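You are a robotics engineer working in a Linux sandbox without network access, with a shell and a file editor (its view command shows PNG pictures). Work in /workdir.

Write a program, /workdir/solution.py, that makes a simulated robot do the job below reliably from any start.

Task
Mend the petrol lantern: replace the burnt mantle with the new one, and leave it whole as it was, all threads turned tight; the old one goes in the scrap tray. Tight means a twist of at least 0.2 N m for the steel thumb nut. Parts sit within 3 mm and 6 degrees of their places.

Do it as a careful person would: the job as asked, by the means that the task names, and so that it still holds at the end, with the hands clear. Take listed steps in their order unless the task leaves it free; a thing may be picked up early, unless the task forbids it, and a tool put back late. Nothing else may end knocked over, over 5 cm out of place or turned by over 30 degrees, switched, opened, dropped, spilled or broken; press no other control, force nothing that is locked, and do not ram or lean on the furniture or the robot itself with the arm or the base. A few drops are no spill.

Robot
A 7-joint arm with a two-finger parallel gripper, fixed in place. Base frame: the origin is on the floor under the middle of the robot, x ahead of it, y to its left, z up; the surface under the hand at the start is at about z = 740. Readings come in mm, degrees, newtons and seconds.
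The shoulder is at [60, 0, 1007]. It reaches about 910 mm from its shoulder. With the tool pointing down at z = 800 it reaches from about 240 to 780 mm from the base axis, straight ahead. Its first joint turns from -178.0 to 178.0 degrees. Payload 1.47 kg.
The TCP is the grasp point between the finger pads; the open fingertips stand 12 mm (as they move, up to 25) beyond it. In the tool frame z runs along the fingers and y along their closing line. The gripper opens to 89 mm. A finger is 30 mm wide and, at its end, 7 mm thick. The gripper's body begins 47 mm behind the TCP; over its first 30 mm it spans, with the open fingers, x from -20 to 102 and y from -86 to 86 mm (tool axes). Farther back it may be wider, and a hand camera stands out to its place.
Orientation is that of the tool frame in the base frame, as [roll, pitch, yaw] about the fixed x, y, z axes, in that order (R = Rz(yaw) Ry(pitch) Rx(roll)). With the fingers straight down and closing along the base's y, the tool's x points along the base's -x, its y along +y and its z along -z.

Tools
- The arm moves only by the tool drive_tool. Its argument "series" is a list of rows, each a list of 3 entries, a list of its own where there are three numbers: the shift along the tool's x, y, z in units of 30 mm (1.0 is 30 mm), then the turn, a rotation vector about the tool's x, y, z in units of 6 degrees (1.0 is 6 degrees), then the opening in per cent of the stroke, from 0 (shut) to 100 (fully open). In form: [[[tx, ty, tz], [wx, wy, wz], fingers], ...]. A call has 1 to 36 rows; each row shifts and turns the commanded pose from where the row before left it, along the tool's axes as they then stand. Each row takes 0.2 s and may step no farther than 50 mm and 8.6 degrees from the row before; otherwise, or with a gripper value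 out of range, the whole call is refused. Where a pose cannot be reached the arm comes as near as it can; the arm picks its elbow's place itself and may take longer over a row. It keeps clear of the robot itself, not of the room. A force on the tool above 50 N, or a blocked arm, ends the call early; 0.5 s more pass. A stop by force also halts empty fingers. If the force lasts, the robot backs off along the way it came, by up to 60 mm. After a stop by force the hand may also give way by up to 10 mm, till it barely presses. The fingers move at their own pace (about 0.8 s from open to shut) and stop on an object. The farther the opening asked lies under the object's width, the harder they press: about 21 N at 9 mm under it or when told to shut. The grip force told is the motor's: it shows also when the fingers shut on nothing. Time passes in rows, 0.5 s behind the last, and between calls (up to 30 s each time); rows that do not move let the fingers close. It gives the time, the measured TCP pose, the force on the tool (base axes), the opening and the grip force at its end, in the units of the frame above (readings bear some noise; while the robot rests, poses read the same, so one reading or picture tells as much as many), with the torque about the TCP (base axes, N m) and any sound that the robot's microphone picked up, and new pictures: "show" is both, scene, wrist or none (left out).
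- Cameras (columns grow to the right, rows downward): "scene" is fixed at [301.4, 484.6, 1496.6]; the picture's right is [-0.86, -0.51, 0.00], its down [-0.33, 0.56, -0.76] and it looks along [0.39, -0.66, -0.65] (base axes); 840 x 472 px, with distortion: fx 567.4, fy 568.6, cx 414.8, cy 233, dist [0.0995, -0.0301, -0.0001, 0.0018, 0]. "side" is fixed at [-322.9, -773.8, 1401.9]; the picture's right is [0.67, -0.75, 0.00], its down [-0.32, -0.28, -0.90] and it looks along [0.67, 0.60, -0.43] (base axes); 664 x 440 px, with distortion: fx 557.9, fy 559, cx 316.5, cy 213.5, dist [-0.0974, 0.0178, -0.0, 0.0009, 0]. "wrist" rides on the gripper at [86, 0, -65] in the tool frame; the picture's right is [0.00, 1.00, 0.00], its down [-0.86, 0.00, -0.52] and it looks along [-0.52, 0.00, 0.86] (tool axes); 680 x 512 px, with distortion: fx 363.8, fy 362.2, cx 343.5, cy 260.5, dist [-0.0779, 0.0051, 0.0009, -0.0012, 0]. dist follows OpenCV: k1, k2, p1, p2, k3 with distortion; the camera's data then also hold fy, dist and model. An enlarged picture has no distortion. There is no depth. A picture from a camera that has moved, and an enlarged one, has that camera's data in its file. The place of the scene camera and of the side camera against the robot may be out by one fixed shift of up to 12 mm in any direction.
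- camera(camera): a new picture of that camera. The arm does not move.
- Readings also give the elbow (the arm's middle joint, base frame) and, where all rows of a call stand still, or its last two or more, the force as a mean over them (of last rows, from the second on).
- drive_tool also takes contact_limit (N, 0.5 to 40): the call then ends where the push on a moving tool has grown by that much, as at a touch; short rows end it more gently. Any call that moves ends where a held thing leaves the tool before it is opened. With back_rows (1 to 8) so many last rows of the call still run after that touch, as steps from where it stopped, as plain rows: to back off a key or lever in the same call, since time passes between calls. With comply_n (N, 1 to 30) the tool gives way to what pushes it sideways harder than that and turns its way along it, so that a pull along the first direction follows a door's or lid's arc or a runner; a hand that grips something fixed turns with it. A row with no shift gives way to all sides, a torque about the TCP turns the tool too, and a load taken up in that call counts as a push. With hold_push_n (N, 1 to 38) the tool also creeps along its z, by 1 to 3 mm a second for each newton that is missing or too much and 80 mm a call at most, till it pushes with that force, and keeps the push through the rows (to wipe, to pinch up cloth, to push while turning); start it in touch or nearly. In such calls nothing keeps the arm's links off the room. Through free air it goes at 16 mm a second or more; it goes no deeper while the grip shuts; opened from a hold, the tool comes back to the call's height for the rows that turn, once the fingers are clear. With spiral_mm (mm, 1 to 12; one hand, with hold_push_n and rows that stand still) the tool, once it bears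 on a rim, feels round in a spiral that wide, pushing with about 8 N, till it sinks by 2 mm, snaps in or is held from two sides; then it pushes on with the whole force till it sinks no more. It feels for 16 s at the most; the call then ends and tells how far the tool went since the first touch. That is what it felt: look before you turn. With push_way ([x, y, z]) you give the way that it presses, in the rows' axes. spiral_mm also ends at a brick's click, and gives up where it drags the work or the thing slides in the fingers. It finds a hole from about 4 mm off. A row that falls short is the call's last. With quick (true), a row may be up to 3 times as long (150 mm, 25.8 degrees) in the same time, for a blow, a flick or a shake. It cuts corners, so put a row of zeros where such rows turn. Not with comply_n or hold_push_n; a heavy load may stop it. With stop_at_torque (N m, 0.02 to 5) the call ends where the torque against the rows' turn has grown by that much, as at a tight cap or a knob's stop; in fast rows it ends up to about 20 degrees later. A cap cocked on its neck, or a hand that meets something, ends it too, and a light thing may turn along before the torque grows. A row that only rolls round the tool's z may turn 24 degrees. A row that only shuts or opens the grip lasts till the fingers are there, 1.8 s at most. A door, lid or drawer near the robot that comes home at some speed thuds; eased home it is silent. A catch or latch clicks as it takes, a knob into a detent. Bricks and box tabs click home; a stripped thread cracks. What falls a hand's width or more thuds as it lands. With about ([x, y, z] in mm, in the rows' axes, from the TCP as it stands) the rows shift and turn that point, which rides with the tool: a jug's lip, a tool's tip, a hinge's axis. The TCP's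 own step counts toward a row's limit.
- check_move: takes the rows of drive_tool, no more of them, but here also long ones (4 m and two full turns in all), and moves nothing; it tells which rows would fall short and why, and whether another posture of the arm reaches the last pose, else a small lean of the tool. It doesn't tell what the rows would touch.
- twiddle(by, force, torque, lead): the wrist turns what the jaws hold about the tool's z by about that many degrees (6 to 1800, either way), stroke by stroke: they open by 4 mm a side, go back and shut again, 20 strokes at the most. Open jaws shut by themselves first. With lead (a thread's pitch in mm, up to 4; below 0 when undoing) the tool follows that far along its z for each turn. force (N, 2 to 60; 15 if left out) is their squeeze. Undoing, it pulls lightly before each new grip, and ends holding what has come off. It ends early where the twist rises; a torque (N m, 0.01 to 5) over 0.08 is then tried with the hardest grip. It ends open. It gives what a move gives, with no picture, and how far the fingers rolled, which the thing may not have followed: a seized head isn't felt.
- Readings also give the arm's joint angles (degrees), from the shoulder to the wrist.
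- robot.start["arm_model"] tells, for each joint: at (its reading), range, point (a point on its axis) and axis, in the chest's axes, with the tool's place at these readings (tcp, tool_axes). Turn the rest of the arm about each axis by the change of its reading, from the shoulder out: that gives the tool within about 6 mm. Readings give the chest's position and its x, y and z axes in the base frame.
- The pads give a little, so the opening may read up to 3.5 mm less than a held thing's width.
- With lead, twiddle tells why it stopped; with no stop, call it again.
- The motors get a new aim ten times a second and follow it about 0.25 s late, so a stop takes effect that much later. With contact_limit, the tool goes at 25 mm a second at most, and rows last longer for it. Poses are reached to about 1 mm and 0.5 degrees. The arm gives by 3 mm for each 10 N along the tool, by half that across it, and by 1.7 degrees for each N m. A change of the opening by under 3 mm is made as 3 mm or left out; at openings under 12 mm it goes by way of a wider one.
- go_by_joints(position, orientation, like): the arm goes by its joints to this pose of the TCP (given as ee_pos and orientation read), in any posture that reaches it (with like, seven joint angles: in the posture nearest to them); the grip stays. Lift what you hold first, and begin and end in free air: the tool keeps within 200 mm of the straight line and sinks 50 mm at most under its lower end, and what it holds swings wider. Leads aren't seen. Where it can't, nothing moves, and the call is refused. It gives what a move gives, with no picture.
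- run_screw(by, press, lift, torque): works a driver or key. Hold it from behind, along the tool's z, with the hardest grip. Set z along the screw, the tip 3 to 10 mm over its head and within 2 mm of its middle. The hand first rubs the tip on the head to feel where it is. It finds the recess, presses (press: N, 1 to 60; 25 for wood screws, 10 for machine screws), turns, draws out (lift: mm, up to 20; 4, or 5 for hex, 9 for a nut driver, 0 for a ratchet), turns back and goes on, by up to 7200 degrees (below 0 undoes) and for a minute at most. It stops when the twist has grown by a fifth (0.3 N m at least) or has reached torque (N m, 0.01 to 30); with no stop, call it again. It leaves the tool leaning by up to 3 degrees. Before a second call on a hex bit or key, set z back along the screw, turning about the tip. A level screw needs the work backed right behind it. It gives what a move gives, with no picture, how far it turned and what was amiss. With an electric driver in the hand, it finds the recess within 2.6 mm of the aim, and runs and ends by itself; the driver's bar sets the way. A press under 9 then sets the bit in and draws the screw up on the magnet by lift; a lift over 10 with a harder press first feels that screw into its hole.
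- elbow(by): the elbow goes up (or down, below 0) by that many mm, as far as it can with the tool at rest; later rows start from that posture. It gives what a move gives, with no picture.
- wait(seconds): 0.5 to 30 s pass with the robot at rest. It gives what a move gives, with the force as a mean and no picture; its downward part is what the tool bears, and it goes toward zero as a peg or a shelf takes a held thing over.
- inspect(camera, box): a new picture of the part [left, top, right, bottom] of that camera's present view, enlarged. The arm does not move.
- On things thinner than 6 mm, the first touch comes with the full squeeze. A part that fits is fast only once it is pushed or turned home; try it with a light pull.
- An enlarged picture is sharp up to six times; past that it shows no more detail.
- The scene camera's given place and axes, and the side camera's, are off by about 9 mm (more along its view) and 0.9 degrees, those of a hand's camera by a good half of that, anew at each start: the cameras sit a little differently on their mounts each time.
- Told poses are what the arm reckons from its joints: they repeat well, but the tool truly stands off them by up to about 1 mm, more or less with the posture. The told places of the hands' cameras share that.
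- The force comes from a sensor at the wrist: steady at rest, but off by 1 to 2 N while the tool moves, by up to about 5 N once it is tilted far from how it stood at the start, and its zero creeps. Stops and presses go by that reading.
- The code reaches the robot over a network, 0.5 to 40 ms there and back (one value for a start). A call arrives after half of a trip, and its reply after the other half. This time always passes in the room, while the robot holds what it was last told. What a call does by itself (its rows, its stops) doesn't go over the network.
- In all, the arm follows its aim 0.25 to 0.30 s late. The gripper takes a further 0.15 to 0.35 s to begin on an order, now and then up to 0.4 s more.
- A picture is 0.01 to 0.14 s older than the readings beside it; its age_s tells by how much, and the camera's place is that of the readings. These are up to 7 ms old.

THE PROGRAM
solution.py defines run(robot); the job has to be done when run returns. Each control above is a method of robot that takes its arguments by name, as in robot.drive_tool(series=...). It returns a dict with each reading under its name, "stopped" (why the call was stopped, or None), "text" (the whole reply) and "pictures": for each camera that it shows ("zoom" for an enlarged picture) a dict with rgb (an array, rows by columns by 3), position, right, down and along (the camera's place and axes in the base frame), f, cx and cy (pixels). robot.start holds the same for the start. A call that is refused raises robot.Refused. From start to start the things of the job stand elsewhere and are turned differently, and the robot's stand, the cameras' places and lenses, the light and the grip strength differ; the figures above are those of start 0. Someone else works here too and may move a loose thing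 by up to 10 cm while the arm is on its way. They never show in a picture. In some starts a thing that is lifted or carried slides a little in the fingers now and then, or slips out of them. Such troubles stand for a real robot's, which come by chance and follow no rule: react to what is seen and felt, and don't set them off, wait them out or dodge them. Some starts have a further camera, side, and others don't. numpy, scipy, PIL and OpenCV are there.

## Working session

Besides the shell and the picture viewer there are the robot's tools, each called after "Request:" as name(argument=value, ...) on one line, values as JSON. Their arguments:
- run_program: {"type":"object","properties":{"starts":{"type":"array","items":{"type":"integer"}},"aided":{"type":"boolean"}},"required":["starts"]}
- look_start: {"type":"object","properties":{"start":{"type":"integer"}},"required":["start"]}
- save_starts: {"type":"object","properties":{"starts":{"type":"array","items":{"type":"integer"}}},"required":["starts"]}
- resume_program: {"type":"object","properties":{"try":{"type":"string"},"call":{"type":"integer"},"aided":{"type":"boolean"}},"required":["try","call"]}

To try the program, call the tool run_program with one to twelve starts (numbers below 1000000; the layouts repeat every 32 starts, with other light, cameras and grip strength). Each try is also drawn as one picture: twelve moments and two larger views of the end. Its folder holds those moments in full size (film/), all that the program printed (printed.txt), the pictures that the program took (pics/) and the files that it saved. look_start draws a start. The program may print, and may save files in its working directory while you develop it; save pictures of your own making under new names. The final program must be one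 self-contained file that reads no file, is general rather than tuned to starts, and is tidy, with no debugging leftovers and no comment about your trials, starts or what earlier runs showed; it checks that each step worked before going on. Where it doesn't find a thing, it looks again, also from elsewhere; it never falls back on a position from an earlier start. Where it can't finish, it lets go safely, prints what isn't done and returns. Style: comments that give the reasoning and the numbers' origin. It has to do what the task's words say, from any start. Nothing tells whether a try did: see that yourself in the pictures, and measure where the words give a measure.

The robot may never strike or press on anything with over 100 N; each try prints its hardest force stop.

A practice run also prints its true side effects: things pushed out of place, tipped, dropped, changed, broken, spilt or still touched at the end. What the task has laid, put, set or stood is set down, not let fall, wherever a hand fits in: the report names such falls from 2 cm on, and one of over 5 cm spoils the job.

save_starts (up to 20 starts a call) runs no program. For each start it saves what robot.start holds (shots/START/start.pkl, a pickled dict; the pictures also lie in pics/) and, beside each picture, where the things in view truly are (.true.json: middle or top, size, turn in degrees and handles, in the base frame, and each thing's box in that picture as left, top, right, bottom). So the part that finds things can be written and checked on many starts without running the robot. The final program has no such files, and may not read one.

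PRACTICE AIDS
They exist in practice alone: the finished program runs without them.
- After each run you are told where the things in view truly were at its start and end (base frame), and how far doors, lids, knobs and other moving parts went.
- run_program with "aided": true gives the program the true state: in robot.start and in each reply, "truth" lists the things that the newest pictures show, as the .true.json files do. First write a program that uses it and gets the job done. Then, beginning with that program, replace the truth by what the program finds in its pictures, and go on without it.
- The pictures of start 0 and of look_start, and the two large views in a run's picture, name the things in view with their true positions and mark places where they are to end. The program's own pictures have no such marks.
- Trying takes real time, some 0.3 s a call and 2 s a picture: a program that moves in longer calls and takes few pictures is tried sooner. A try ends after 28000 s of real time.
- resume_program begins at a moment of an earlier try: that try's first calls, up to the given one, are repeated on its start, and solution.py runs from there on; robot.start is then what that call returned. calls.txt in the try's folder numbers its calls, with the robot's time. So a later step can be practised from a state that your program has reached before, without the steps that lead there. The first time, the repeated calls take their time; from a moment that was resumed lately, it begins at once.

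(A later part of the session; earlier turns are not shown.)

```bash
cd /workdir && cat src/d_hand.py src/e_table.py
```

```text
# ---------------------------------------------------------------- the arm and its hand

class Dropped(Exception):
    """The part that was held has left the jaws."""


TRANSIT = 1040.0  # at this height the fingers clear the leaflet and a held globe clears the studs
REACH = 640.0     # from shoulder to wrist; the arm model gives 649 with the elbow straight


def wrist_of(pos, rot):
    """The wrist lies 247 behind the TCP and 76 to the shoulder's side of the tool's axis."""
    z = rot[..., 2]
    back = pos - 247 * z
    towards = SHOULDER - back
    return back + 76 * unit(towards - (towards * z).sum(-1)[..., None] * z)


def overhead(pos, rot):
    """The place at transit height over pos, drawn in as far as the reach demands."""
    high = pos + np.maximum(TRANSIT - pos[..., 2:], 0) * UP
    wrist = wrist_of(high, rot)
    allowed = np.sqrt(np.maximum((REACH - 5) ** 2 - (wrist[..., 2] - SHOULDER[2]) ** 2, 0))
    return high - np.maximum(radius(wrist) - allowed, 0)[..., None] * way(azimuth(wrist))


def box(xs, ys, zs):
    return np.array(list(itertools.product(xs, ys, zs)), float)


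class Hand:
    """Turns wanted poses into rows for drive_tool and takes the wrist camera's pictures."""

    def __init__(self, robot):
        self.robot = robot
        self.opening = STROKE
        self.load = None  # the part that is being carried
        self.wood = 0.0   # the table's tints in this camera
        self.read(robot.start)
        self.lens = Picture(robot.start["pictures"]["wrist"])
        self.told_mount = self.mount = self.pose.inverse() @ self.lens.camera

    def read(self, reply):
        rot = Rotation.from_euler("xyz", reply["orientation"], degrees=True).as_matrix()
        self.pose = Pose(reply["ee_pos"], rot)
        self.last_joint = reply["joint angles"][6]
        self.width = reply["gripper_width"]
        self.force = np.array(reply["force"])
        self.twist = np.array(reply["moment"]) @ rot[:, 2]
        return reply["stopped"]

    def row(self, shift=(0, 0, 0), spin=(0, 0, 0)):
        return [[float(x) / 30 for x in shift], [float(x) / 6 for x in spin], 100 * self.opening / STROKE]

    def drive(self, rows, **limits):
        """Run the rows. True if one of the limits ended them; any other stop is trouble."""
        for first in range(0, len(rows), 36):
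            stopped = self.read(self.robot.drive_tool(series=rows[first:first + 36], **limits))
            if self.load and self.width < self.load.width - 8:
                part, self.load = self.load, None
                part.pose = Pose(at_height(self.pose.pos, TABLE))
                raise Dropped(part)
            if stopped and not limits:
                raise Trouble(f"the arm was stopped: {stopped}")
            if stopped:
                return True
        return False

    def move(self, goal, step=40.0, **limits):
        """A straight move that turns the way round which the last joint (+-175) allows."""
        here = self.pose
        swing = wrap(tool_yaw(goal.rot) - tool_yaw(here.rot))
        last_joint = self.last_joint + wrap(azimuth(goal.pos) - azimuth(here.pos)) - swing
        if abs(last_joint) > 168 and abs(swing) > 5:
            swing += 360 * np.sign(last_joint)
        lean = turn_of(here.rot.T @ turn(-swing * UP) @ goal.rot)
        shift = goal.pos - here.pos
        n = int(np.ceil(max(length(shift) / step, (abs(swing) + length(lean)) / 8, 1)))
        rots = [turn(swing * i / n * UP) @ here.rot @ turn(lean * i / n) for i in range(n + 1)]
        rows = [self.row(shift @ a / n, turn_of(a.T @ b)) for a, b in zip(rots, rots[1:])]
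        return self.drive(rows + [self.row()], **limits)

    def settle(self, goal, within=0.3):
        """A move ends up to 1 mm off, so small ones follow until the reading agrees."""
        for _ in range(4):
            miss = goal.pos - self.pose.pos
            askew = length(turn_of(self.pose.rot.T @ goal.rot))
            if length(miss * [1, 1, 0.5]) < within and askew < within:
                return
            self.move(goal)
        if length(goal.pos - self.pose.pos) > 4:
            raise Trouble("the arm does not reach a pose")

    def shift(self, by, step, **limits):
        n = max(1, int(np.ceil(length(by) / step)))
        return self.drive([self.row(by @ self.pose.rot / n)] * n + [self.row()], **limits)

    def roll(self, angle, step=24.0, **limits):
        """Turn about the tool's axis; above zero is clockwise as seen from above."""
        n = max(1, int(np.ceil(abs(angle) / step)))
        return self.drive([self.row(spin=(0, 0, angle / n))] * n, **limits)

    def grip(self, opening):
        self.opening = opening
        self.drive([self.row()])

    def rise(self):
        if self.pose.pos[2] < TRANSIT - 5:
            self.move(Pose(overhead(self.pose.pos, self.pose.rot), self.pose.rot))

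    def travel(self, goal):
        """Up, across and down again."""
        self.rise()
        self.move(Pose(overhead(goal.pos, goal.rot), goal.rot))
        if goal.pos[2] < TRANSIT:
            self.move(goal)

    def unfold(self, goal):
        """Go by the joints into the plain posture: elbow up, forearm and wrist not twisted."""
        angles = Rotation.from_matrix(goal.rot).as_euler("xyz", degrees=True)
        self.read(self.robot.go_by_joints(position=goal.pos.tolist(), orientation=angles.tolist(),
                                          like=[float(azimuth(goal.pos)), 0, 0, 90, 0, 60, 0]))

    def look(self, point=None, half=None):
        """The whole view, or an enlarged one that spans half to either side of the point."""
        camera = self.lens.camera = self.pose @ self.mount
        if point is None:
            data = self.robot.camera(camera="wrist")["pictures"]["wrist"]
        else:
            size = np.minimum(half * self.lens.scale(point) * np.array([1, 0.85]), self.lens.size / 2)
            middle = np.clip(self.lens.project(point), size, self.lens.size - size)
            corners = [int(x) for x in np.r_[middle - size, middle + size]]
            data = self.robot.inspect(camera="wrist", box=corners)["pictures"]["zoom"]
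        picture = Picture(data, camera, self.wood)
        for side in (-1, 1):  # each finger's tip, and the thicker part and the links behind it
            for thick, end in ((8, 26), (14, 9), (40, -14)):
                ys = side * (self.width / 2 + np.array([0, thick]))
                picture.cover(self.pose.apply(box((-16, 16), ys, (-45, end))))
        return picture


# ---------------------------------------------------------------- room on the table

def gap(beside, above):
    """Signed distance from an upright prism, given that from its side and from its top."""
    return np.hypot(np.maximum(beside, 0), np.maximum(above, 0)) + np.minimum(np.maximum(beside, above), 0)


def hand_balls(opening):
    """The hand as balls (x, y, z, radius) in the tool frame; the fingertips come first."""
    y = opening / 2
    tips = [(x, s * (y + 4), 19, 6) for x in (-10, 10) for s in (-1, 1)]
    pairs = [(0, y + 7, -3, 14), (0, y + 22, -35, 22), (0, 28, -85, 40), (84, 20, -68, 24)]
    middle = [(45, 0, -72, 25), (0, 0, -140, 45), (0, 0, -195, 45), (0, 0, -247, 55)]
    return np.array(tips + [(x, s * y, z, r) for x, y, z, r in pairs for s in (-1, 1)] + middle, float)


def back_off(rot):
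    """The 50 mm from a grasp to the place where the hand waits and looks."""
    return 50 * unit(UP - rot[..., 2])


class Table:
    """A map of where the bare table top has been seen; all else counts as an obstacle."""

    CELL, HALF = 5, 700
    LOW, TALL = 32, 265  # the heights of the mantle's block and of the leaflet

    def __init__(self, middle):
        ticks = np.arange(-self.HALF, self.HALF + 1, self.CELL)
        self.middle = at_height(middle, TABLE)
        self.cells = self.middle + box(ticks, ticks, [0]).reshape(len(ticks), len(ticks), 3)
        self.bare = np.zeros(self.cells.shape[:2], bool)

    def add(self, picture):
        tint, seen = picture.lookup(picture.tints(), picture.project(self.cells))
        self.clear(seen & is_wood(tint))

    def clear_round(self, point, r):
        """Take a thing off the map that is known by its own shape and place."""
        self.clear(apart(self.cells, point) < r)

    def clear(self, cells):
        def distance(mask):
            return self.CELL * cv2.distanceTransform((~mask).astype(np.uint8), cv2.DIST_L2, 5)

        self.bare |= cells
        blocked = distance(distance(self.bare) > 7) < 8  # without specks of grain
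        # What is over 140 wide is not the tray or the block, but the leaflet or the table's end.
        # The leaflet stands behind the work; the table's near edge lies within 480 of the robot.
        wide = blocked & (distance(distance(~blocked) > 70) < 100)
        self.to_any, self.to_wide = distance(blocked), distance(wide)
        self.to_tall = distance(wide & (radius(self.cells) > 480))

    def at(self, field, points):
        i = np.rint((points - self.middle + self.HALF)[..., :2] / self.CELL).astype(int)
        i = np.clip(i, 0, len(field) - 1)
        return field[i[..., 0], i[..., 1]]

    def gaps(self, points, posts):
        """Distances to the nearest obstacle; posts are further ones, as (place, radius, height)."""
        z = points[..., 2] - TABLE
        gaps = [gap(self.at(self.to_any, points), z - self.LOW),
                gap(self.at(self.to_tall, points), z - self.TALL)]
        return np.min(gaps + [gap(apart(points, p) - r, z - top) for p, r, top in posts], 0)

    def costs(self, poses, opening, posts):
        """How ill each tool pose and the way down to it suit; 0 is 25 mm of room all round."""
        pos, rot = np.array([p.pos for p in poses]), np.array([p.rot for p in poses])
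        balls = hand_balls(opening)
        radii = np.r_[balls[:, 3], 60, 55, 55]
        wait = pos + back_off(rot)
        top = overhead(wait, rot)
        room, far = np.inf, False
        for here in [pos] + [wait + (top - wait) * s for s in (0, 0.25, 0.5, 0.75)]:
            wrist = wrist_of(here, rot)
            forearm = [wrist + unit(SHOULDER - wrist) * s for s in (0, 70, 140)]
            centres = np.concatenate([here[:, None] + np.einsum("nij,bj->nbi", rot, balls[:, :3]),
                                      np.stack(forearm, 1)], 1)
            gaps = self.gaps(centres, posts)
            gaps[:, 4:] = np.minimum(gaps[:, 4:], centres[:, 4:, 2] - TABLE + 15)
            room = np.minimum(room, gaps - radii)
            far = far | (length(wrist - SHOULDER) > REACH) | (radius(wrist) < 200)
        # Keep the last joint off its stops; a tilted hand uses up some of its range.
        twist = np.abs(wrap(heading(rot[:, :, 1]) + 90 - azimuth(pos)))
        far = far | (twist > np.where(rot[:, 2, 2] < -0.85, 145, 110))
        return (np.maximum(25 - room, 0) ** 2).sum(1) / 100 + np.where(far, np.inf, 0)
```

```bash
cd /workdir && sed -n 1,380p src/f_job.py
```

```text
# ---------------------------------------------------------------- the job

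class Part:
    """A loose part of the lantern and how it is handled."""

    def __init__(self, name, shape, size, width, opening, grip_z, colour, seat, entry, hover, side=0):
        self.name, self.shape, self.colour, self.side = name, shape, colour, side
        self.radius, self.height = size
        self.width, self.opening = width, opening  # between the jaws, shut and open
        self.grip_z = grip_z                       # the TCP's height over the part's foot
        self.seat = Pose([side * POST_X, 0, seat])  # its place on the lantern
        self.entry, self.hover = entry, hover      # over the seat: first touch, and last look
        self.fitted = True
        self.pose = None  # where it was last seen
        self.held = None  # its pose in the tool frame

    @property
    def upright(self):
        return self.pose.lean < 30

    @property
    def middle(self):
        return self.pose.apply(self.height / 2 * UP)


# The fingertips stand 25 beyond the TCP. The grips put them 10 over a nut's foot, where they
# clear the hood as they circle; 12 under the rim of the hood's cap; and about 25 under the tops
# of globe and mantle. A nut is let go where its thread begins, six turns of 1 mm over its seat.
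NUT_TURNS = 6


def new_nut(side):
    return Part("nut", NUT, (13, 18), 24.5, 40, 35.5, is_grey, NUT_Z + NUT_TURNS, 8, 26, side)


def new_mantle(name, colour):
    return Part(name, MANTLE, (13, 46), 26, 46, 44, colour, BURNER_Z, 20, 42)


FIT = 0.4  # the share of its edges at which a shape counts as found


class Job:
    def __init__(self, robot):
        self.robot, self.hand = robot, Hand(robot)
        self.nuts = [new_nut(-1), new_nut(1)]
        self.hood = Part("hood", HOOD, (66, 48), 42, 60, 52, is_red, HOOD_Z, 17, 47)
        self.globe = Part("globe", GLOBE, (29, 82), 58, 78, 76, None, PLATE_Z, 6, 75)
        self.burnt, self.mantle = new_mantle("burnt mantle", is_dark), new_mantle("new mantle", is_white)
        self.mantle.fitted = False
        self.parts = self.nuts + [self.hood, self.globe, self.burnt, self.mantle]
        self.lantern = self.table = self.tray = None
        self.sightings = []

    # ------------------------------------------------------------ looking about

    def look_down_on(self, point, half, z=TRANSIT + 5):
        """A picture from over the point; a tilt of 31 makes the camera look straight down."""
        point = polar(max(radius(point), 300), azimuth(point), point[2])
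        rot = tool(azimuth(point), np.clip((radius(point) - 350) / 5, 0, 31))
        self.hand.travel(Pose(overhead(at_height(point, z), rot), rot))
        return self.hand.look(point, half) if half else self.hand.look()

    def overview(self, around):
        """Three views from 440 over the table, each with the tool's pose."""
        views = []
        for offset in (18, 0, -18):
            bearing = azimuth(around) + offset
            goal = Pose(polar(np.clip(radius(around), 480, 620), bearing, 1180), tool(bearing, 31))
            if views:
                self.hand.move(goal)
            else:
                self.hand.rise()
                self.hand.unfold(goal)
            views.append((self.hand.look(), self.hand.pose))
        self.hand.wood = np.median([p.tints()[::4, ::4] + p.wood for p, _ in views], (0, 1, 2))
        for picture, _ in views:
            picture.wood = self.hand.wood
        return views

    def survey(self):
        """Find the lantern, correct the camera by it, and map the table round it."""
        ahead = polar(550, azimuth(self.hand.pose.pos), TABLE)
        first = [Picture(data) for data in self.robot.start["pictures"].values()]
        guesses = find_colours(first, LANTERN_COLOURS, ahead, 750, 0.1)[:2]
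        for guess in guesses + [polar(550, azimuth(ahead) + a, TABLE) for a in (0, 50, -50)]:
            views = self.overview(guess)
            found = find_colours([p for p, _ in views], LANTERN_COLOURS, guess, 500, 0.15)
            if found and apart(found[0], guess) > 120:
                views = self.overview(found[0])
            if found and self.find_lantern(found[0]):
                break
        else:
            raise Trouble("the lantern is not to be seen")
        self.calibrate()
        self.table = Table(self.lantern.pos)
        for picture, pose in views:
            picture.camera = pose @ self.hand.mount
            self.table.add(picture)
        self.table.clear_round(self.lantern.pos, 100)
        self.views = [p for p, _ in views]

    def lantern_now(self):
        return lantern_shape(self.hood.fitted, [n.side for n in self.nuts if n.fitted],
                             self.burnt.fitted or self.mantle.fitted)

    def find_lantern(self, near):
        """Look for the lantern from above, whichever way it is turned."""
        picture = self.look_down_on(at_height(near, TABLE + NUT_Z), 130, z=1130)
        before = self.lantern.yaw if self.lantern else azimuth(near) + 90
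        poses = [Pose(near, turn((before + a) * UP)) for a in range(-90, 90, 5)]
        share, pose = match(picture, self.lantern_now(), poses, grid(32, 2.5), 2.5, (5, 5, 8, 0, 0, 3))
        if share >= 0.6 * FIT:
            self.lantern = Pose(at_height(pose.pos, TABLE), pose.rot)
        return share >= 0.6 * FIT

    def calibrate(self):
        """The camera sits up to 10 mm off its told place. Seen from four sides the nuts show where."""
        hand, shape, views = self.hand, self.lantern_now(), []
        bearing = azimuth(self.lantern.pos)
        skew = wrap(self.lantern.yaw + 90 - bearing, 180)
        for twist, z in ((-150, 1045), (-30, 1080), (30, 1040), (150, 1070)):
            rot = tool(bearing + np.clip(skew + twist, -150, 150))
            hand.travel(Pose(overhead(at_height(self.lantern.pos, z) - 20 * rot[:, 0], rot), rot))
            views.append((hand.look(self.lantern.apply(NUT_Z * UP), 110), hand.pose))
        for reach, heights in ((25, (-8, 0, 8)), (4, (0,))):
            self.sightings = []
            for picture, pose in views:
                picture.camera = pose @ hand.mount
                poses = [self.lantern.shifted(z * UP) for z in heights]
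                seen = match(picture, shape, poses, grid(reach, 2), 2, (5, 5, 8, 0, 0, 2))[1]
                for nut in self.nuts:
                    self.sight_nut(nut.side, picture, pose, seen.apply([nut.side * POST_X, 0, NUT_Z]))
            places = self.adjust_mount()
            line = places[1] - places[-1]
            self.lantern = Pose(at_height(places[-1] + line / 2, TABLE), turn(heading(line) * UP))

    def sight_nut(self, key, picture, pose, near):
        share, nut = match(picture, NUT, [Pose(near)], grid(3, 0.7), 0.7, (5, 5, 5, 0, 0, 0))
        if share >= FIT:
            self.sightings.append((key, pose, picture.camera.inverse().apply(nut.apply(18 * UP))))

    def adjust_mount(self):
        """The camera's place on the hand at which all rays to the same nut meet on its top."""
        hand, top = self.hand, TABLE + NUT_Z + 18
        keys = sorted({key for key, _, _ in self.sightings})
        if min(sum(key == side for key, _, _ in self.sightings) for side in (-1, 1)) < 2:
            raise Trouble("the nuts are not to be seen")

        def unpack(x):
            mount = Pose(hand.told_mount.pos + x[:3], turn(x[3:6]) @ hand.told_mount.rot)
            return mount, {key: at_height(p, top) for key, p in zip(keys, x[6:].reshape(-1, 2))}

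        def misses(x):
            # Each miss is divided by what is to be expected: 0.15 for a ray, and the given
            # 5 mm and 0.5 degrees for the camera.
            mount, places = unpack(x)
            rays = []
            for key, pose, seen in self.sightings:
                p = (pose @ mount).inverse().apply(places[key])
                rays += list(p[:2] - seen[:2] * p[2] / seen[2])
            spacing = apart(places[1], places[-1]) - 2 * POST_X
            return np.r_[np.array(rays) / 0.15, spacing / 0.05, x[:3] / 5, x[3:6] / 0.5]

        first = {key: (pose @ hand.mount).apply(seen)[:2] for key, pose, seen in self.sightings}
        x = np.r_[np.zeros(6), np.ravel([first[key] for key in keys])]
        for loss in ("linear", "soft_l1"):
            x = least_squares(misses, x, loss=loss, f_scale=2).x
        hand.mount, places = unpack(x)
        return places

    def sight_lantern(self, picture):
        """Correct the lantern's pose from a close view. False if it is not where it was."""
        share, pose = match(picture, self.lantern_now(), [self.lantern], grid(5, 1), 1, (1, 1, 0.3, 0, 0, 1))
        if share >= 0.75 * FIT:
            self.lantern = Pose(at_height(pose.pos, TABLE), pose.rot)
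        return share >= 0.75 * FIT

    def seek_lantern(self):
        """The lantern has been moved, or the view was bad: look for it afresh."""
        last = self.lantern.pos
        pictures = [self.look_down_on(last, None, z=1150)]
        pattern = LANTERN_COLOURS if self.hood.fitted else LANTERN_COLOURS[1:]
        if not any(self.find_lantern(p) for p in find_colours(pictures, pattern, last, 200, 0.1) + [last]):
            raise Trouble("the lantern is no longer to be seen")

    def find_on_table(self, picture, part, reach):
        """Look for the part within reach of its last place, standing or on its side."""
        last = part.middle
        step = max(1.0, 2.5 / picture.scale(last))
        stances = [([turn((part.pose.yaw + a) * UP) for a in range(-90, 90, 6)] if part is self.hood
                    else [np.eye(3)], part.height / 2)]
        if part.shape is MANTLE:
            stances.append(([turn(a * UP) @ turn([0, 90, 0]) for a in range(0, 360, 12)], part.radius))
        best = (0, None)
        tints = picture.tints()
        for rots, z in stances:
            middle, shifts = at_height(last, TABLE + z), grid(reach, step)
            tint, keep = picture.lookup(tints, picture.project(middle + shifts))
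            if part.colour:
                spot = 0.4 * part.height * UP + 7 * way(0) if part.shape is NUT else 0
                keep &= part.colour(picture.lookup(tints, picture.project(middle + shifts + spot))[0])
            for other in self.nuts:
                if part.shape is NUT and other is not part and other.pose and not other.fitted:
                    keep &= apart(middle + shifts, other.pose.pos) > 20
            if keep.any():
                poses = [Pose(middle - part.height / 2 * rot[:, 2], rot) for rot in rots]
                freedom = (3, 3, 0.3, 0, 0, 5 if len(rots) > 1 else 0)
                found = match(picture, part.shape, poses, shifts[keep], step, freedom)
                best = max(best, found, key=lambda f: f[0])
        if best[0] >= FIT:
            part.pose = best[1]
        return best[0] >= FIT

    def seek(self, part, places=()):
        """Look down on these places, then round the part's last place and round the lantern."""
        places = list(places) or [at_height(part.middle, TABLE)]
        places += list(places[0] + ring(170, 0, 6)) + list(self.lantern.pos + ring(260, 0, 8))
        for place in places:
            if 250 < radius(place) < 950:
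                picture = self.look_down_on(place, 170)
                self.table.add(picture)
                part.pose = Pose(place, turn(part.pose.yaw * UP) if part.pose else np.eye(3))
                if self.find_on_table(picture, part, 170):
                    self.table.clear_round(part.middle, 28)
                    return
        raise Trouble(f"the {part.name} is not to be found")

    def find_mantle(self):
        places = find_colours(self.views, MANTLE_COLOURS, self.lantern.pos, 480, 0.2)
        self.seek(self.mantle, [p for p in places if apart(p, self.lantern.pos) > 80] or [self.lantern.pos])

    def find_tray(self):
        for attempt in range(3):
            found = find_colours(self.views, TRAY_COLOURS, self.lantern.pos, 480, 0.3)
            if found:
                self.tray = found[0]
                return
            around = polar(radius(self.lantern.pos), azimuth(self.lantern.pos) + 25 * (-1) ** attempt, TABLE)
            self.views = [p for p, _ in self.overview(around)]
        raise Trouble("the scrap tray is not to be seen")

    # ------------------------------------------------------------ choosing poses

    def posts(self, but):
        """The lantern and the loose parts as upright cylinders: (place, radius, height)."""
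        posts = [(self.lantern.pos, 78, 110), (self.lantern.pos, 42, 237 if self.hood.fitted else 190)]
        posts += [(self.lantern.apply(nut.seat.pos), 14, 210) for nut in self.nuts]
        return posts + [(p.middle, max(p.radius, p.height / 2), p.height) for p in self.parts
                        if p.pose and not p.fitted and p is not but]

    def choose(self, part, poses, dislike):
        """The cost and index of the tool pose with the most room and the least dislike."""
        costs = self.table.costs(poses, part.opening, self.posts(part)) + dislike
        return costs.min(), costs.argmin()

    def grasps(self, part, pose):
        """The tool poses that could take the part off the table, and a dislike for each."""
        options = []
        if pose.lean < 30:
            yaws = pose.yaw + np.array([-90, 90]) if part is self.hood else np.arange(0, 360, 12)
            for yaw, tilt in itertools.product(yaws, (0, 8, 16, 24, 32, 40, 48)):
                # The middle of the pads, 10 beyond the TCP, stays at the same place on the part.
                rot = tool(yaw, tilt)
                options.append((Pose(pose.apply((part.grip_z - 10) * UP) - 10 * rot[:, 2], rot),
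                                (tilt > 0) * 4 + tilt / 8 + abs(wrap(yaw - azimuth(pose.pos))) / 200))
        else:
            # A lying bulb, 13 over the table, is taken with the pads' lowest corner; that leaves
            # 2 mm or more under the fingers. The jaws turn it if they come a little askew.
            bulb, axis = pose.apply(27 * UP), heading(pose.rot[:, 2])
            for end, skew, tilt in itertools.product((0, 180), (-14, 0, 14), (0, 15, 30, 40, 48, 60)):
                rot = tool(axis + end + skew, tilt)
                pad = np.array([-10 * np.sin(np.radians(tilt)), 0, 18.5])
                stands_up = end == 180 and tilt == 60 and skew == 0 and part is self.mantle
                options.append((Pose(bulb - rot @ pad, rot), 0 if stands_up else 6 + tilt / 15 + abs(skew) / 4))
        return [p for p, _ in options], np.array([d for _, d in options])

    def free_spots(self, part):
        """Places on the bare table, well away from its edges and from all other things."""
        bearing = azimuth(self.lantern.pos)
        spots = np.array([polar(r, bearing + a, TABLE) for r in range(340, 600, 30) for a in range(-60, 61, 4)])
        room = self.table.gaps(spots, self.posts(part)) - part.radius
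        return spots[(room > 50) & (self.table.at(self.table.to_wide, spots) > part.radius + 70)]

    # ------------------------------------------------------------ taking and setting down

    def close_on(self, part):
        """Shut the jaws and check by their width that the part is between them."""
        self.hand.grip(0)
        if abs(self.hand.width - part.width) > 4:
            self.hand.grip(part.opening)
            return False
        part.held = self.hand.pose.inverse() @ part.pose
        return True

    def take_from_table(self, part):
        hand = self.hand
        for attempt in range(8):
            poses, dislike = self.grasps(part, part.pose)
            cost, i = self.choose(part, poses, dislike)
            if not np.isfinite(cost):
                raise Trouble(f"the {part.name} lies out of reach")
            grasp, away = poses[i], back_off(poses[i].rot)
            hand.rise()
            hand.grip(part.opening)
            hand.travel(grasp.shifted(away))
            # One look on the way in and one with the jaws round it, in case it has been moved.
            for reach, within in ((20, 12), (6, 4)):
                before = part.pose
                seen = self.find_on_table(hand.look(part.middle, part.radius + reach + 22), part, reach)
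                axis_turned = length(part.pose.rot[:, 2] - before.rot[:, 2]) > 0.2
                if not seen or axis_turned or apart(part.middle, before.apply(part.height / 2 * UP)) > within:
                    break
                spin = wrap(part.pose.yaw - before.yaw, 180) if part is self.hood else 0
                moved = part.pose.apply(part.height / 2 * UP) - before.apply(part.height / 2 * UP)
                grasp = Pose(grasp.pos + moved * [1, 1, 0], turn(spin * UP) @ grasp.rot)
                if reach == 20:
                    hand.settle(grasp.shifted(away), 1)
                    if hand.move(grasp, 5, contact_limit=4):
                        break
            else:
                hand.settle(grasp, 0.4)
                if self.close_on(part):
                    self.measure_grasp(part)
                    hand.load = part
                    hand.shift(away, 10)
                    return
            hand.move(grasp.shifted(away), 15)
            self.seek(part)
        raise Trouble(f"the {part.name} could not be taken")

    def measure_grasp(self, part):
        """The part still rests on the table, so one picture tells how the jaws have shifted it."""
        picture = self.hand.look(part.middle, part.radius + 22)
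        centred = part.pose.shifted(-self.hand.pose.rot[:, 1] * (part.held.apply(part.height / 2 * UP))[1])
        freedom = (1, 1, 0.2, 0, 0, 2 if part is self.hood else 0)
        share, pose = match(picture, part.shape, [centred], grid(1.5, 0.5), 0.5, freedom)
        part.held = self.hand.pose.inverse() @ (pose if share >= 0.75 * FIT else centred)

    def lower(self, depth, limit):
        """Go down until something is touched; slowly, since a stop comes 0.25 s late."""
        return self.hand.shift(-depth * UP, 1.2, contact_limit=limit)

    def release(self, part):
        self.hand.load = None
        part.pose = self.hand.pose @ part.held
        self.hand.grip(part.opening)

    def set_down(self, part, goal):
        """From the waiting place go down to goal until the part stands, and let go of it."""
        hand = self.hand
        hand.settle(goal.shifted(back_off(goal.rot)), 2)
        touched = hand.move(goal.shifted(14 * UP), 5, contact_limit=4) or self.lower(20, 3)
        # A part that has slid up in the fingers stands lower than reckoned.
        if not touched and hand.pose.pos[2] > TABLE + 34:
            self.lower(hand.pose.pos[2] - TABLE - 30, 3)
        self.release(part)
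        hand.move(hand.pose.shifted(back_off(goal.rot)), 15)

    def park(self, part):
        """Stand the held part on a free spot. A lying one that cannot be stood up from this
        grasp is laid down the way round that lets the next grasp do it."""
        hand, held = self.hand, part.held
        axis = held.rot[:, 2]
        stand = -axis[2] > 0.6
        lean = Rotation.align_vectors([UP], [hand.pose.rot @ axis])[0].as_matrix() if stand else np.eye(3)
        rot = lean @ hand.pose.rot @ held.rot
        foot = np.zeros(3) if stand else part.radius * UP - part.height / 2 * rot[:, 2]
        spots = self.free_spots(part)
        if not len(spots):
            raise Trouble(f"there is no free spot for the {part.name}")
        rests = [Pose(spot + turn(a * UP) @ foot, turn(a * UP) @ rot) for spot in spots for a in range(0, 360, 20)]
        poses = [rest @ held.inverse() for rest in rests]
        dislike = np.array([apart(p.pos, hand.pose.pos) / 100
                            + abs(wrap(tool_yaw(p.rot) - tool_yaw(hand.pose.rot))) / 200 for p in poses])
        if not stand and part is self.mantle:
            grasps, dislikes = self.grasps(part, rests[0])
            again = rests[0].inverse() @ grasps[dislikes.argmin()]
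```

```bash
cd /workdir && sed -n 380,720p src/f_job.py; cat dev/hooks.py dev/build.sh dev/vis.py dev/t7.py
```

```text
            again = rests[0].inverse() @ grasps[dislikes.argmin()]
            dislike += self.table.costs([rest @ again for rest in rests], part.opening, self.posts(part))
        cost, i = self.choose(part, poses, dislike)
        if not np.isfinite(cost):
            raise Trouble(f"there is no room to set the {part.name} down")
        hand.travel(poses[i].shifted(back_off(poses[i].rot)))
        self.set_down(part, poses[i])
        part.pose = Pose(at_height(part.pose.pos, rests[i].pos[2]), rests[i].rot)

    # ------------------------------------------------------------ work on the lantern

    def tool_at_lantern(self, part):
        """The hood is held with the jaws along its ears. For the rest the jaws pass between the
        posts, turned 35 off square so that the near stud does not hide the burner."""
        offsets = (-90, 90) if part is self.hood else (-145, -35, 35, 145)
        bearing = azimuth(self.lantern.pos)
        return tool(min(self.lantern.yaw + np.array(offsets), key=lambda y: abs(wrap(y - bearing))))

    def reach_into_lantern(self, part, seat, clear, tilt=0):
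        """Bring the open jaws round a part of the lantern, after a look from clear above it."""
        hand = self.hand
        for attempt in range(4):
            rot = self.tool_at_lantern(part) if not tilt else tool(azimuth(self.lantern.pos), tilt)
            hand.grip(part.opening)
            hand.travel(Pose(self.lantern.apply(seat) + (part.grip_z + clear) * UP, rot))
            if not self.sight_lantern(hand.look(self.lantern.apply(160 * UP), 100)):
                self.seek_lantern()
                continue
            part.pose = self.lantern @ Pose(seat)
            grasp = Pose(part.pose.apply(part.grip_z * UP), rot)
            hand.settle(grasp.shifted(clear * UP), 0.8)
            if not hand.move(grasp, 5, contact_limit=4):
                hand.settle(grasp)
                return
            hand.move(grasp.shifted(clear * UP), 15)
        raise Trouble(f"the jaws do not get round the {part.name}")

    def draw_lantern_near(self):
        """The nuts are turned with the tool upright, which the arm can do out to a radius of 662,
        and the globe is lifted out to 635. A lantern beyond that is carried in by its cap."""
        hand = self.hand
        for attempt in range(4):
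            bearing, r = azimuth(self.lantern.pos), radius(self.lantern.pos)
            if r < 640 and max(radius(self.lantern.apply(nut.seat.pos)) for nut in self.nuts) < 666:
                return
            skew = wrap(self.lantern.yaw + 90 - bearing, 180)
            spin = 0 if attempt else -np.clip(skew, -20, 20)
            inward = r - min(633, 660 - POST_X * abs(np.sin(np.radians(skew + spin))))
            tilt = np.clip((r - 620) / 4, 1, 35)
            self.reach_into_lantern(self.hood, self.hood.seat.pos - 2 * UP, 45, tilt)
            if self.close_on(self.hood):
                # Its 16 N bend the arm by 8 mm, so it hangs free only after more than that.
                start = hand.pose
                held = start.inverse() @ self.lantern
                hand.shift(13 * UP, 2)
                hand.move(Pose(hand.pose.pos - inward * way(bearing), turn(spin * UP) @ start.rot), 8)
                hand.shift((start.pos[2] - hand.pose.pos[2] - 1) * UP, 2, contact_limit=25)
                self.lantern = Pose(at_height((hand.pose @ held).pos, TABLE), turn(spin * UP) @ self.lantern.rot)
                hand.grip(self.hood.opening)
            hand.shift(45 * UP, 15)
            if not self.sight_lantern(hand.look(self.lantern.apply(160 * UP), 100)):
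                self.seek_lantern()
        raise Trouble("the lantern could not be brought within reach")

    def lift_out(self, part):
        """Draw the gripped part straight up, clear of what it sat on."""
        hand = self.hand
        start = hand.pose
        hand.load = part
        # 12 N is less than the lantern weighs, so a part that sticks does not lift it.
        if hand.shift((part.entry + 4) * UP, 2.5, contact_limit=12):
            hand.move(start, 5)
            self.release(part)
            return False
        part.fitted = False
        hand.shift((part.hover - part.entry - 4) * UP, 15)
        return True

    def lift_off(self, part):
        for attempt in range(3):
            self.reach_into_lantern(part, part.seat.pos, 45)
            if self.close_on(part) and self.lift_out(part):
                return
            self.hand.shift(45 * UP, 15)
        raise Trouble(f"the {part.name} does not come off")

    def take_off(self, part):
        """Take a part off the lantern and stand it on the table."""
        try:
            self.unscrew(part) if part.shape is NUT else self.lift_off(part)
            self.park(part)
        except Dropped:
            self.find_dropped(part)
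            if part.fitted:
                self.take_off(part)

    def find_dropped(self, part):
        print(f"The {part.name} slipped out of the fingers.")
        part.fitted = False
        self.hand.rise()
        self.hand.grip(part.opening)
        self.seek(part)

    def scrap_burnt_mantle(self):
        hand, part = self.hand, self.burnt
        for attempt in range(5):
            try:
                self.lift_off(part) if part.fitted else self.take_from_table(part)
                for _ in range(3):
                    here = hand.pose @ part.held
                    low = here.pos[2] - min(here.pos[2], here.apply(27 * UP)[2] - part.radius)
                    rests = [Pose(self.tray + (4 + low) * UP, turn(a * UP) @ here.rot) for a in range(0, 360, 15)]
                    poses = [rest @ part.held.inverse() for rest in rests]
                    poses = [Pose(p.pos, p.rot @ turn([0, t, 0])) for t in (0, 10, 20, 30) for p in poses]
                    self.table.clear_round(self.tray, 50)
                    cost, i = self.choose(part, poses, np.repeat([0, 2, 3, 4], len(rests)))
                    if not np.isfinite(cost):
                        raise Trouble("the scrap tray is out of reach")
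                    hand.travel(poses[i].shifted(back_off(poses[i].rot)))
                    found = find_colours([hand.look()], TRAY_COLOURS, self.tray, 130, 0.3)
                    if found and apart(found[0], self.tray) < 18:
                        self.set_down(part, poses[i])
                        return
                    self.views = [self.look_down_on(self.tray, None, z=1100)]
                    self.find_tray()
                raise Trouble("the scrap tray does not stay in sight")
            except Dropped:
                self.find_dropped(part)
        raise Trouble("the burnt mantle could not be carried to the tray")

    def measure_held(self, part, picture):
        """See whether the part has slid or swung in the jaws, and mask it for the lantern's fit."""
        hand = self.hand
        pose = hand.pose @ part.held
        share = refine(picture, part.shape, pose, (0.1, 0.1, 0.1, 0, 0, 0), reaches=(0.4,))[0]
        x, y, z = hand.pose.rot.T
        pad = hand.pose.apply(10 * UP)
        swung = [Pose(pad + turn(a * y) @ (pose.pos - pad), turn(a * y) @ pose.rot) for a in range(-24, 25, 4)]
        freedom = (2, 0.3, 2, 2 if part is self.hood else 0.3, 3, 2 if part is self.hood else 0)
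        free_share, free = match(picture, part.shape, swung, grid(14, 1.2, x, z), 1.2, freedom, hand.pose.rot)
        if free_share > share + 0.1:
            share, pose = free_share, free
            part.held = hand.pose.inverse() @ pose
        if not part.shape.glass:
            for middle, profile, _ in part.shape.bodies[:1]:
                picture.cover(pose.apply(np.vstack([ring(r + 0.5, h) for r, h in profile])))
            if part is self.hood:
                picture.cover(pose.apply(box((-66.5, 66.5), (-13.5, 13.5), (0, 3))))
        return share >= 0.75 * FIT

    def goal_for(self, part, height):
        """The tool pose that holds the part upright, that high over its seat."""
        hand = self.hand
        now = hand.pose @ part.held
        lean = Rotation.align_vectors([UP], [now.rot[:, 2]])[0].as_matrix()
        if part is self.hood:
            spin = wrap(self.lantern.yaw - heading(lean @ now.rot[:, 0]))
        else:
            spin = wrap(tool_yaw(self.tool_at_lantern(part)) - tool_yaw(lean @ hand.pose.rot))
        seat = Pose(self.lantern.apply(part.seat.pos + height * UP), turn(spin * UP) @ lean @ now.rot)
        return seat @ part.held.inverse()

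    def insert(self, part):
        """Put the held part on its seat and let go. False if it has to be gripped anew."""
        hand = self.hand
        hand.travel(self.goal_for(part, part.hover))
        # If it lands on an edge, the next tries aim a little to each side.
        for aside in [np.zeros(3)] * 2 + list(ring(1.0, 0, 4)) + list(ring(1.8, 0, 6)):
            picture = hand.look(self.lantern.apply(part.seat.pos + (part.hover + 10) * UP), part.radius + 50)
            if not self.measure_held(part, picture) or (hand.pose @ part.held).lean > 15:
                return False
            if not self.sight_lantern(picture):
                self.seek_lantern()
                hand.travel(self.goal_for(part, part.hover))
                continue
            goal = self.goal_for(part, 0).shifted(aside)
            hand.settle(goal.shifted(part.hover * UP), 0.8)
            if not hand.move(goal.shifted((part.entry + 5) * UP), 5, contact_limit=4):
                hand.settle(goal.shifted((part.entry + 4) * UP), 0.25)
                self.lower(part.entry + 10, 6)
            if hand.pose.pos[2] - goal.pos[2] < 3:
                self.release(part)
                part.fitted = True
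                return True
            hand.move(goal.shifted(part.hover * UP), 10)
        return False

    def put_on(self, part):
        """Fetch a part from the table and put it on the lantern."""
        hand = self.hand
        for attempt in range(8):
            try:
                self.take_from_table(part)
                # Only a grasp from straight above fits between the posts.
                if part.held.rot[2, 2] < -0.99 and self.insert(part):
                    if part.shape is not NUT:
                        hand.shift(45 * UP, 15)
                    return
                self.park(part)
            except Dropped:
                self.find_dropped(part)
        raise Trouble(f"the {part.name} does not go into its place")

    # ------------------------------------------------------------ the nuts

    def stroke(self, nut, sense, push=0, **limits):
        """Grip the nut anew and turn it by 300, most of the last joint's range; 1 tightens."""
        hand = self.hand
        hand.grip(32)  # any wider, and the circling fingers would brush the hood's cap
        hand.roll(-sense * 150 - hand.last_joint)
        hand.settle(Pose(nut.pose.apply(nut.grip_z * UP), tool(tool_yaw(hand.pose.rot))), 0.4)
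        if not self.close_on(nut):
            raise Trouble("a nut is not between the jaws")
        if push:
            hand.shift(-push * UP, push)
        before = hand.last_joint
        stopped = hand.roll(sense * 150 - before, **limits)
        return stopped, abs(hand.last_joint - before) / 360

    def sight_nut_in_jaws(self, nut):
        """Two views half a turn apart put the nut on the tool's axis, whatever error is left in
        the camera, and correct the camera just where held parts are seen later."""
        hand, key = self.hand, 2 * nut.side
        hand.grip(32)
        for joint in (-30, 150):
            hand.roll(joint - hand.last_joint)
            hand.drive([hand.row()])
            self.sight_nut(key, hand.look(nut.middle, 35), hand.pose, nut.pose.pos)
        places = self.adjust_mount()
        if key in places:
            nut.pose = Pose(at_height(places[key], nut.pose.pos[2]))

    def unscrew(self, nut):
        hand = self.hand
        self.reach_into_lantern(nut, at_height(nut.seat.pos, NUT_Z), 40)
        self.sight_nut_in_jaws(nut)
        turns = 0
        for _ in range(16):
            twist = hand.twist
            turned = self.stroke(nut, -1)[1]
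            # A loose nut takes next to no twist; with more, the jaws have only slipped round it.
            if abs(hand.twist) < 0.1:
                turns += turned
                nut.pose = Pose(at_height(nut.pose.pos, TABLE + NUT_Z + min(turns, NUT_TURNS + 0.5)))
            if turns > NUT_TURNS - 0.5:
                start = hand.pose
                if not hand.shift(3 * UP, 0.6, contact_limit=3):
                    if self.lift_out(nut):
                        return
                else:
                    hand.move(start)
        raise Trouble("a nut does not come off")

    def nut_height(self, nut):
        """How far the nut between the open jaws stands over its tightened place."""
        tight = Pose(at_height(nut.pose.pos, TABLE + NUT_Z))
        shifts = np.arange(-3, 16, 0.5)[:, None] * UP
        share, pose = match(self.hand.look(nut.middle, 35), NUT, [tight], shifts, 0.5, (0.3, 0.3, 3, 0, 0, 0))
        return pose.pos[2] - tight.pos[2] if share >= 0.75 * FIT else None

    def screw_on(self, nut):
        hand = self.hand
        self.put_on(nut)
        nut.pose = Pose(at_height(nut.pose.pos, TABLE + NUT_Z + NUT_TURNS))
        turns = 0
        for _ in range(14):
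            stopped, turned = self.stroke(nut, 1, push=1 if turns < 1.5 else 0, stop_at_torque=0.12)
            turns += turned
            nut.pose = Pose(at_height(nut.pose.pos, TABLE + NUT_Z + max(NUT_TURNS - turns, 0)))
            if stopped:
                hand.grip(32)
                height = self.nut_height(nut)
                if height is None or height < 1.5:
                    break
        else:
            raise Trouble("a nut does not run down its stud")
        nut.pose = Pose(at_height(nut.pose.pos, TABLE + NUT_Z))
        twist = self.tighten(nut)
        hand.grip(32)
        hand.shift(40 * UP, 15)
        print(f"A nut is tightened with {twist:.2f} N m.")

    def tighten(self, nut):
        """Turn on in small steps, reading the twist. The jaws slip at 0.22 to 0.3 N m."""
        hand, most = self.hand, 0
        hand.grip(32)
        hand.roll(-90 - hand.last_joint)
        hand.settle(Pose(nut.pose.apply(nut.grip_z * UP), tool(tool_yaw(hand.pose.rot))))
        rest = hand.twist
        self.close_on(nut)
        for _ in range(50):
            hand.roll(2.5)
            most = max(most, rest - hand.twist)
            if most >= 0.28:
                break
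        return most

    def check(self):
        picture = self.look_down_on(self.lantern.apply(NUT_Z * UP), 110, z=1100)
        if not self.sight_lantern(picture):
            raise Trouble("the lantern does not look whole")

    def let_go(self):
        """Set down whatever is held and take the hand out of the way."""
        hand = self.hand
        try:
            if hand.load:
                self.park(hand.load)
            else:
                hand.grip(min(hand.width + 8, STROKE))
            hand.rise()
        except (Trouble, Dropped, self.robot.Refused) as why:
            print(f"The hand could not be cleared: {why}")


def run(robot):
    job = Job(robot)
    steps = [("find the lantern", job.survey),
             ("find the scrap tray", job.find_tray),
             ("find the new mantle", job.find_mantle),
             ("bring the lantern within reach", job.draw_lantern_near),
             ("take the first nut off", lambda: job.take_off(job.nuts[0])),
             ("take the second nut off", lambda: job.take_off(job.nuts[1])),
             ("take the hood off", lambda: job.take_off(job.hood)),
             ("take the globe off", lambda: job.take_off(job.globe)),
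             ("put the burnt mantle in the tray", job.scrap_burnt_mantle),
             ("put the new mantle on", lambda: job.put_on(job.mantle)),
             ("put the globe on", lambda: job.put_on(job.globe)),
             ("put the hood on", lambda: job.put_on(job.hood)),
             ("screw the first nut on", lambda: job.screw_on(job.nuts[0])),
             ("screw the second nut on", lambda: job.screw_on(job.nuts[1])),
             ("check the lantern", job.check)]
    for i, (_, step) in enumerate(steps):
        try:
            step()
        except (Trouble, robot.Refused) as why:
            job.let_go()
            print(f"Stopped: {why}. Not done: {'; '.join(name for name, _ in steps[i:])}.")
            return
    print("The lantern is mended.")


# ---- development hooks (not part of the final program)
import sys as _sys, pickle as _pickle, traceback as _tb, time as _time
np.set_printoptions(suppress=True, precision=2, linewidth=200)
_LOG = []; _TXT = []; _N = [0]; _T = [0.0]
def _who():
    f = _sys._getframe(2); n = []
    while f:
        if f.f_code.co_name[0] not in '_<' and f.f_code.co_name != 'run' and f.f_code.co_filename == _who.__code__.co_filename: n.append(f.f_code.co_name)
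        f = f.f_back
    return '<'.join(n[:3])
def _say(*a): _TXT.append(f"{_T[0]:6.1f} " + ' '.join(str(x) for x in a))
class _Robot:
    def __init__(s, r): s._r = r; s.start = r.start; s.Refused = r.Refused
    def __getattr__(s, k):
        def call(**kw):
            r = getattr(s._r, k)(**kw); _T[0] = r.get('t', _T[0])
            if 'ee_pos' in r:
                ex = {a: b for a, b in r.items() if a.startswith(('out of', 'sound', 'heard'))}
                lim = {a: b for a, b in kw.items() if a not in ('series', 'position', 'orientation', 'like')}
                _say('  ', _who(), len(kw.get('series', [])), lim or '', r['ee_pos'], r['orientation'], 'F', r['force'], 'M', r['moment'][2], 'w', r['gripper_width'], 'q', [round(x) for x in r['joint angles']], (r['stopped'] or '')[:70], ex or '', [l for l in r['text'].split('\n') if 'sound' in l or 'hear' in l] or '')
            if r.get('truth'): _say('TRUTH', [(t['name'].split()[-1] if 'mantle' not in t['name'] else t['name'], t['centre'], t['yaw'], t['tilt']) for t in r['truth'] if 'centre' in t and t['name'].split()[-1] in ('nut', 'hood', 'globe', 'mantle', 'lantern')])
            return r
        return call
_look = Hand.look
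def _look2(s, *a, **k):
    p = _look(s, *a, **k); _N[0] += 1; p.n = _N[0]; _say('PICTURE', p.n, _who())
    _LOG.append(('pic', p.n, _who(), (s.pose.pos, s.pose.rot), (s.mount.pos, s.mount.rot), s.width, s.wood)); return p
Hand.look = _look2
_refine = refine
def refine(picture, shape, pose, freedom, *a, **k):
    share, p = _refine(picture, shape, pose, freedom, *a, **k)
    name = next((n for n in ('NUT', 'HOOD', 'GLOBE', 'MANTLE') if globals()[n] is shape), 'LANTERN')
    _say('FIT', getattr(picture, 'n', 0), name, f'{share:.2f}', p.pos, f'yaw {p.yaw:.1f} lean {p.lean:.1f}', _who())
    _LOG.append(('fit', getattr(picture, 'n', 0), name, _who(), share, (p.pos, p.rot), (picture.camera.pos, picture.camera.rot), ([(m[0], q, c) for m, q, c in shape.bodies], shape.lines, shape.glass), np.packbits(picture.covered)))
    return share, p
_choose = Job.choose
def _choose2(s, part, poses, dislike):
    c, i = _choose(s, part, poses, dislike); p = poses[i]
    _say('CHOOSE', part.name, f'{c:.1f} of it dislike {dislike[i]:.1f}', p.pos, 'rel %.0f tilt %.0f' % (wrap(tool_yaw(p.rot) - azimuth(p.pos)), np.degrees(np.arccos(min(1, -p.rot[2, 2])))), _who()); return c, i
Job.choose = _choose2
_run = run
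def run(robot):
    try: _run(_Robot(robot))
    except Exception: print(_tb.format_exc()[-700:])
    open('trace.txt', 'w').write('\n'.join(_TXT)); _pickle.dump(_LOG, open('log.pkl', 'wb'))
#!/bin/bash
cd /workdir; cat src/[a-f]_*.py > solution.py; [ "$1" = final ] || cat dev/hooks.py >> solution.py; python3 -m py_compile solution.py && wc -l solution.py; rm -rf __pycache__
import sys,pickle,glob,os,time
for f in sorted(glob.glob('/workdir/src/[a-c]_*.py')): exec(open(f).read())
np.set_printoptions(suppress=True,precision=2,linewidth=200)
CT=np.c_[[0,1,0],[-.8554,0,-.518],[-.518,0,.8554]]; CT=Rotation.from_matrix(CT).as_matrix()
MOUNT=Pose([86.3,0,-65.2],CT)
def draw(pic,items,k=1):
    im=cv2.resize(pic.rgb[:,:,::-1],None,fx=k,fy=k,interpolation=cv2.INTER_CUBIC).copy()
    for shape,pose in items:
        pts,_=pic.edges(shape,pose,1.0); uv=pic.project(pose.apply(pts)); seen=pic.lookup(pic.log,uv)[1]
        for (u,v),s in zip((uv+.5)*k-.5,seen): cv2.circle(im,(int(round(u*4)),int(round(v*4))),3,(0,255,0) if s else (255,0,0),-1,cv2.LINE_AA,2)
    return im
def sheet(ims,cols=3,w=640,out='/workdir/view/a.png'):
    h=int(w*.755); L=[]
    for im in ims:
        s=min(w/im.shape[1],h/im.shape[0]); im=cv2.resize(im,None,fx=s,fy=s,interpolation=cv2.INTER_AREA); c=np.zeros((h,w,3),np.uint8); c[:min(h,im.shape[0]),:min(w,im.shape[1])]=im[:h,:w]; L.append(c)
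    while len(L)%cols: L.append(0*L[0])
    cv2.imwrite(out,np.vstack([np.hstack(L[i:i+cols]) for i in range(0,len(L),cols)]))
def logs():
    return {int(f.split('start')[1].split('/')[0]):f for f in sorted(glob.glob('/workdir/runs/01[45]_start*/log.pkl'))}
def T(log,name):
    for e in log:
        for t in e[6] or []:
            if t['name']==name: return t
import json
def load(f):
    f=f if f.startswith('/') else '/workdir/runs/'+f
    j=json.load(open(f+'.json')); j=j.get('camera_data',j)
    d={k:(np.array(v,float) if isinstance(v,list) and k in('position','right','down','along','dist') else v) for k,v in j.items()}
    d['rgb']=cv2.imread(f+'.png')[:,:,::-1].copy(); return d
def onplane(pic,uv,z):
    d=pic.camera.rot@np.r_[(np.array(uv)-pic.centre)/pic.focal,1]; return pic.camera.pos+d*(z-pic.camera.pos[2])/d[2]
def ringscan(items,r0,z0,occl=None,dr=2.5,dz=4,st=.1):
    """items: (pic,pose)"""
    rs=np.arange(r0-dr,r0+dr,st); zs=np.arange(z0-dz,z0+dz,st*2); S=np.zeros((len(zs),len(rs)))
    a=np.arange(0,360,4.)
    for pic,pose in items:
        gx,gy=pic.gradient(1.0); P0=r0*way(a)+z0*UP
        ok=np.ones(len(a),bool) if occl is None else ~occl.hides(P0+.8*UP+.8*way(a),pose.inverse().apply(pic.camera.pos))
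        uv0=pic.project(pose.apply(P0)); ok&=pic.lookup(gx,uv0)[1]
        if ok.sum()<3: continue
        t=unit(pic.project(pose.apply(P0+.1*way(a+90)))-uv0)[ok]; n=t[:,::-1]*[1,-1]
        P=rs[None,:,None,None]*way(a[ok])[None,None]+zs[:,None,None,None]*UP
        uv=pic.project(pose.apply(P)).astype('f4').reshape(-1,ok.sum(),2)
        A,B=(cv2.remap(g,uv,None,cv2.INTER_LINEAR) for g in(gx,gy))
        S+=np.sqrt(length(A*n[None,:,None,0]+B*n[None,:,None,1])).sum(1).reshape(S.shape)
    i,j=np.unravel_index(S.argmax(),S.shape); print('ring',r0,z0,'->',round(rs[j],2),round(zs[i],2),'contrast %.2f'%(S.max()/np.median(S)))
    return S
exec(open('/workdir/dev/vis.py').read())
for s in range(32):
    d=pickle.load(open(f'/workdir/shots/{s}/start.pkl','rb')); c=None
    for f in glob.glob(f'/workdir/shots/{s}/pics/*.true.json'):
        j=json.load(open(f)); j=j if isinstance(j,list) else j.get('things',j)
        for t in j:
            if t['name']=='red petrol lantern': c=np.array(t['centre'],float)
    ahead=polar(550,azimuth(np.array(d['ee_pos'])),740); out=[]
    for ks in (list(d['pictures']),['scene','wrist']):
        f=find_colours([Picture(d['pictures'][k]) for k in ks],LANTERN_COLOURS,ahead,750,.1); out.append([int(apart(p,c)) for p in f])
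    print(s,out,end='; ')
print()
for s,f in logs().items():
    log=pickle.load(open(f,'rb')); pics=[Picture(e[5]['wrist']) for e in log if e[0]=='survey']
    w=np.median([p.tints()[::4,::4] for p in pics],(0,1,2))
    for p in pics: p.wood=w
    c=np.array(T(log,'red petrol lantern')['centre'],float); t0=time.time()
    print(s,[[int(apart(p,np.array(t,float))) for p in find_colours(pics,pat,c,480,l)] for pat,l,t in((LANTERN_COLOURS,.15,c),(TRAY_COLOURS,.3,T(log,'lamp scrap')['top']),(MANTLE_COLOURS,.2,T(log,'new mantle')['centre']))],'%.1f'%(time.time()-t0),end='; ')
```

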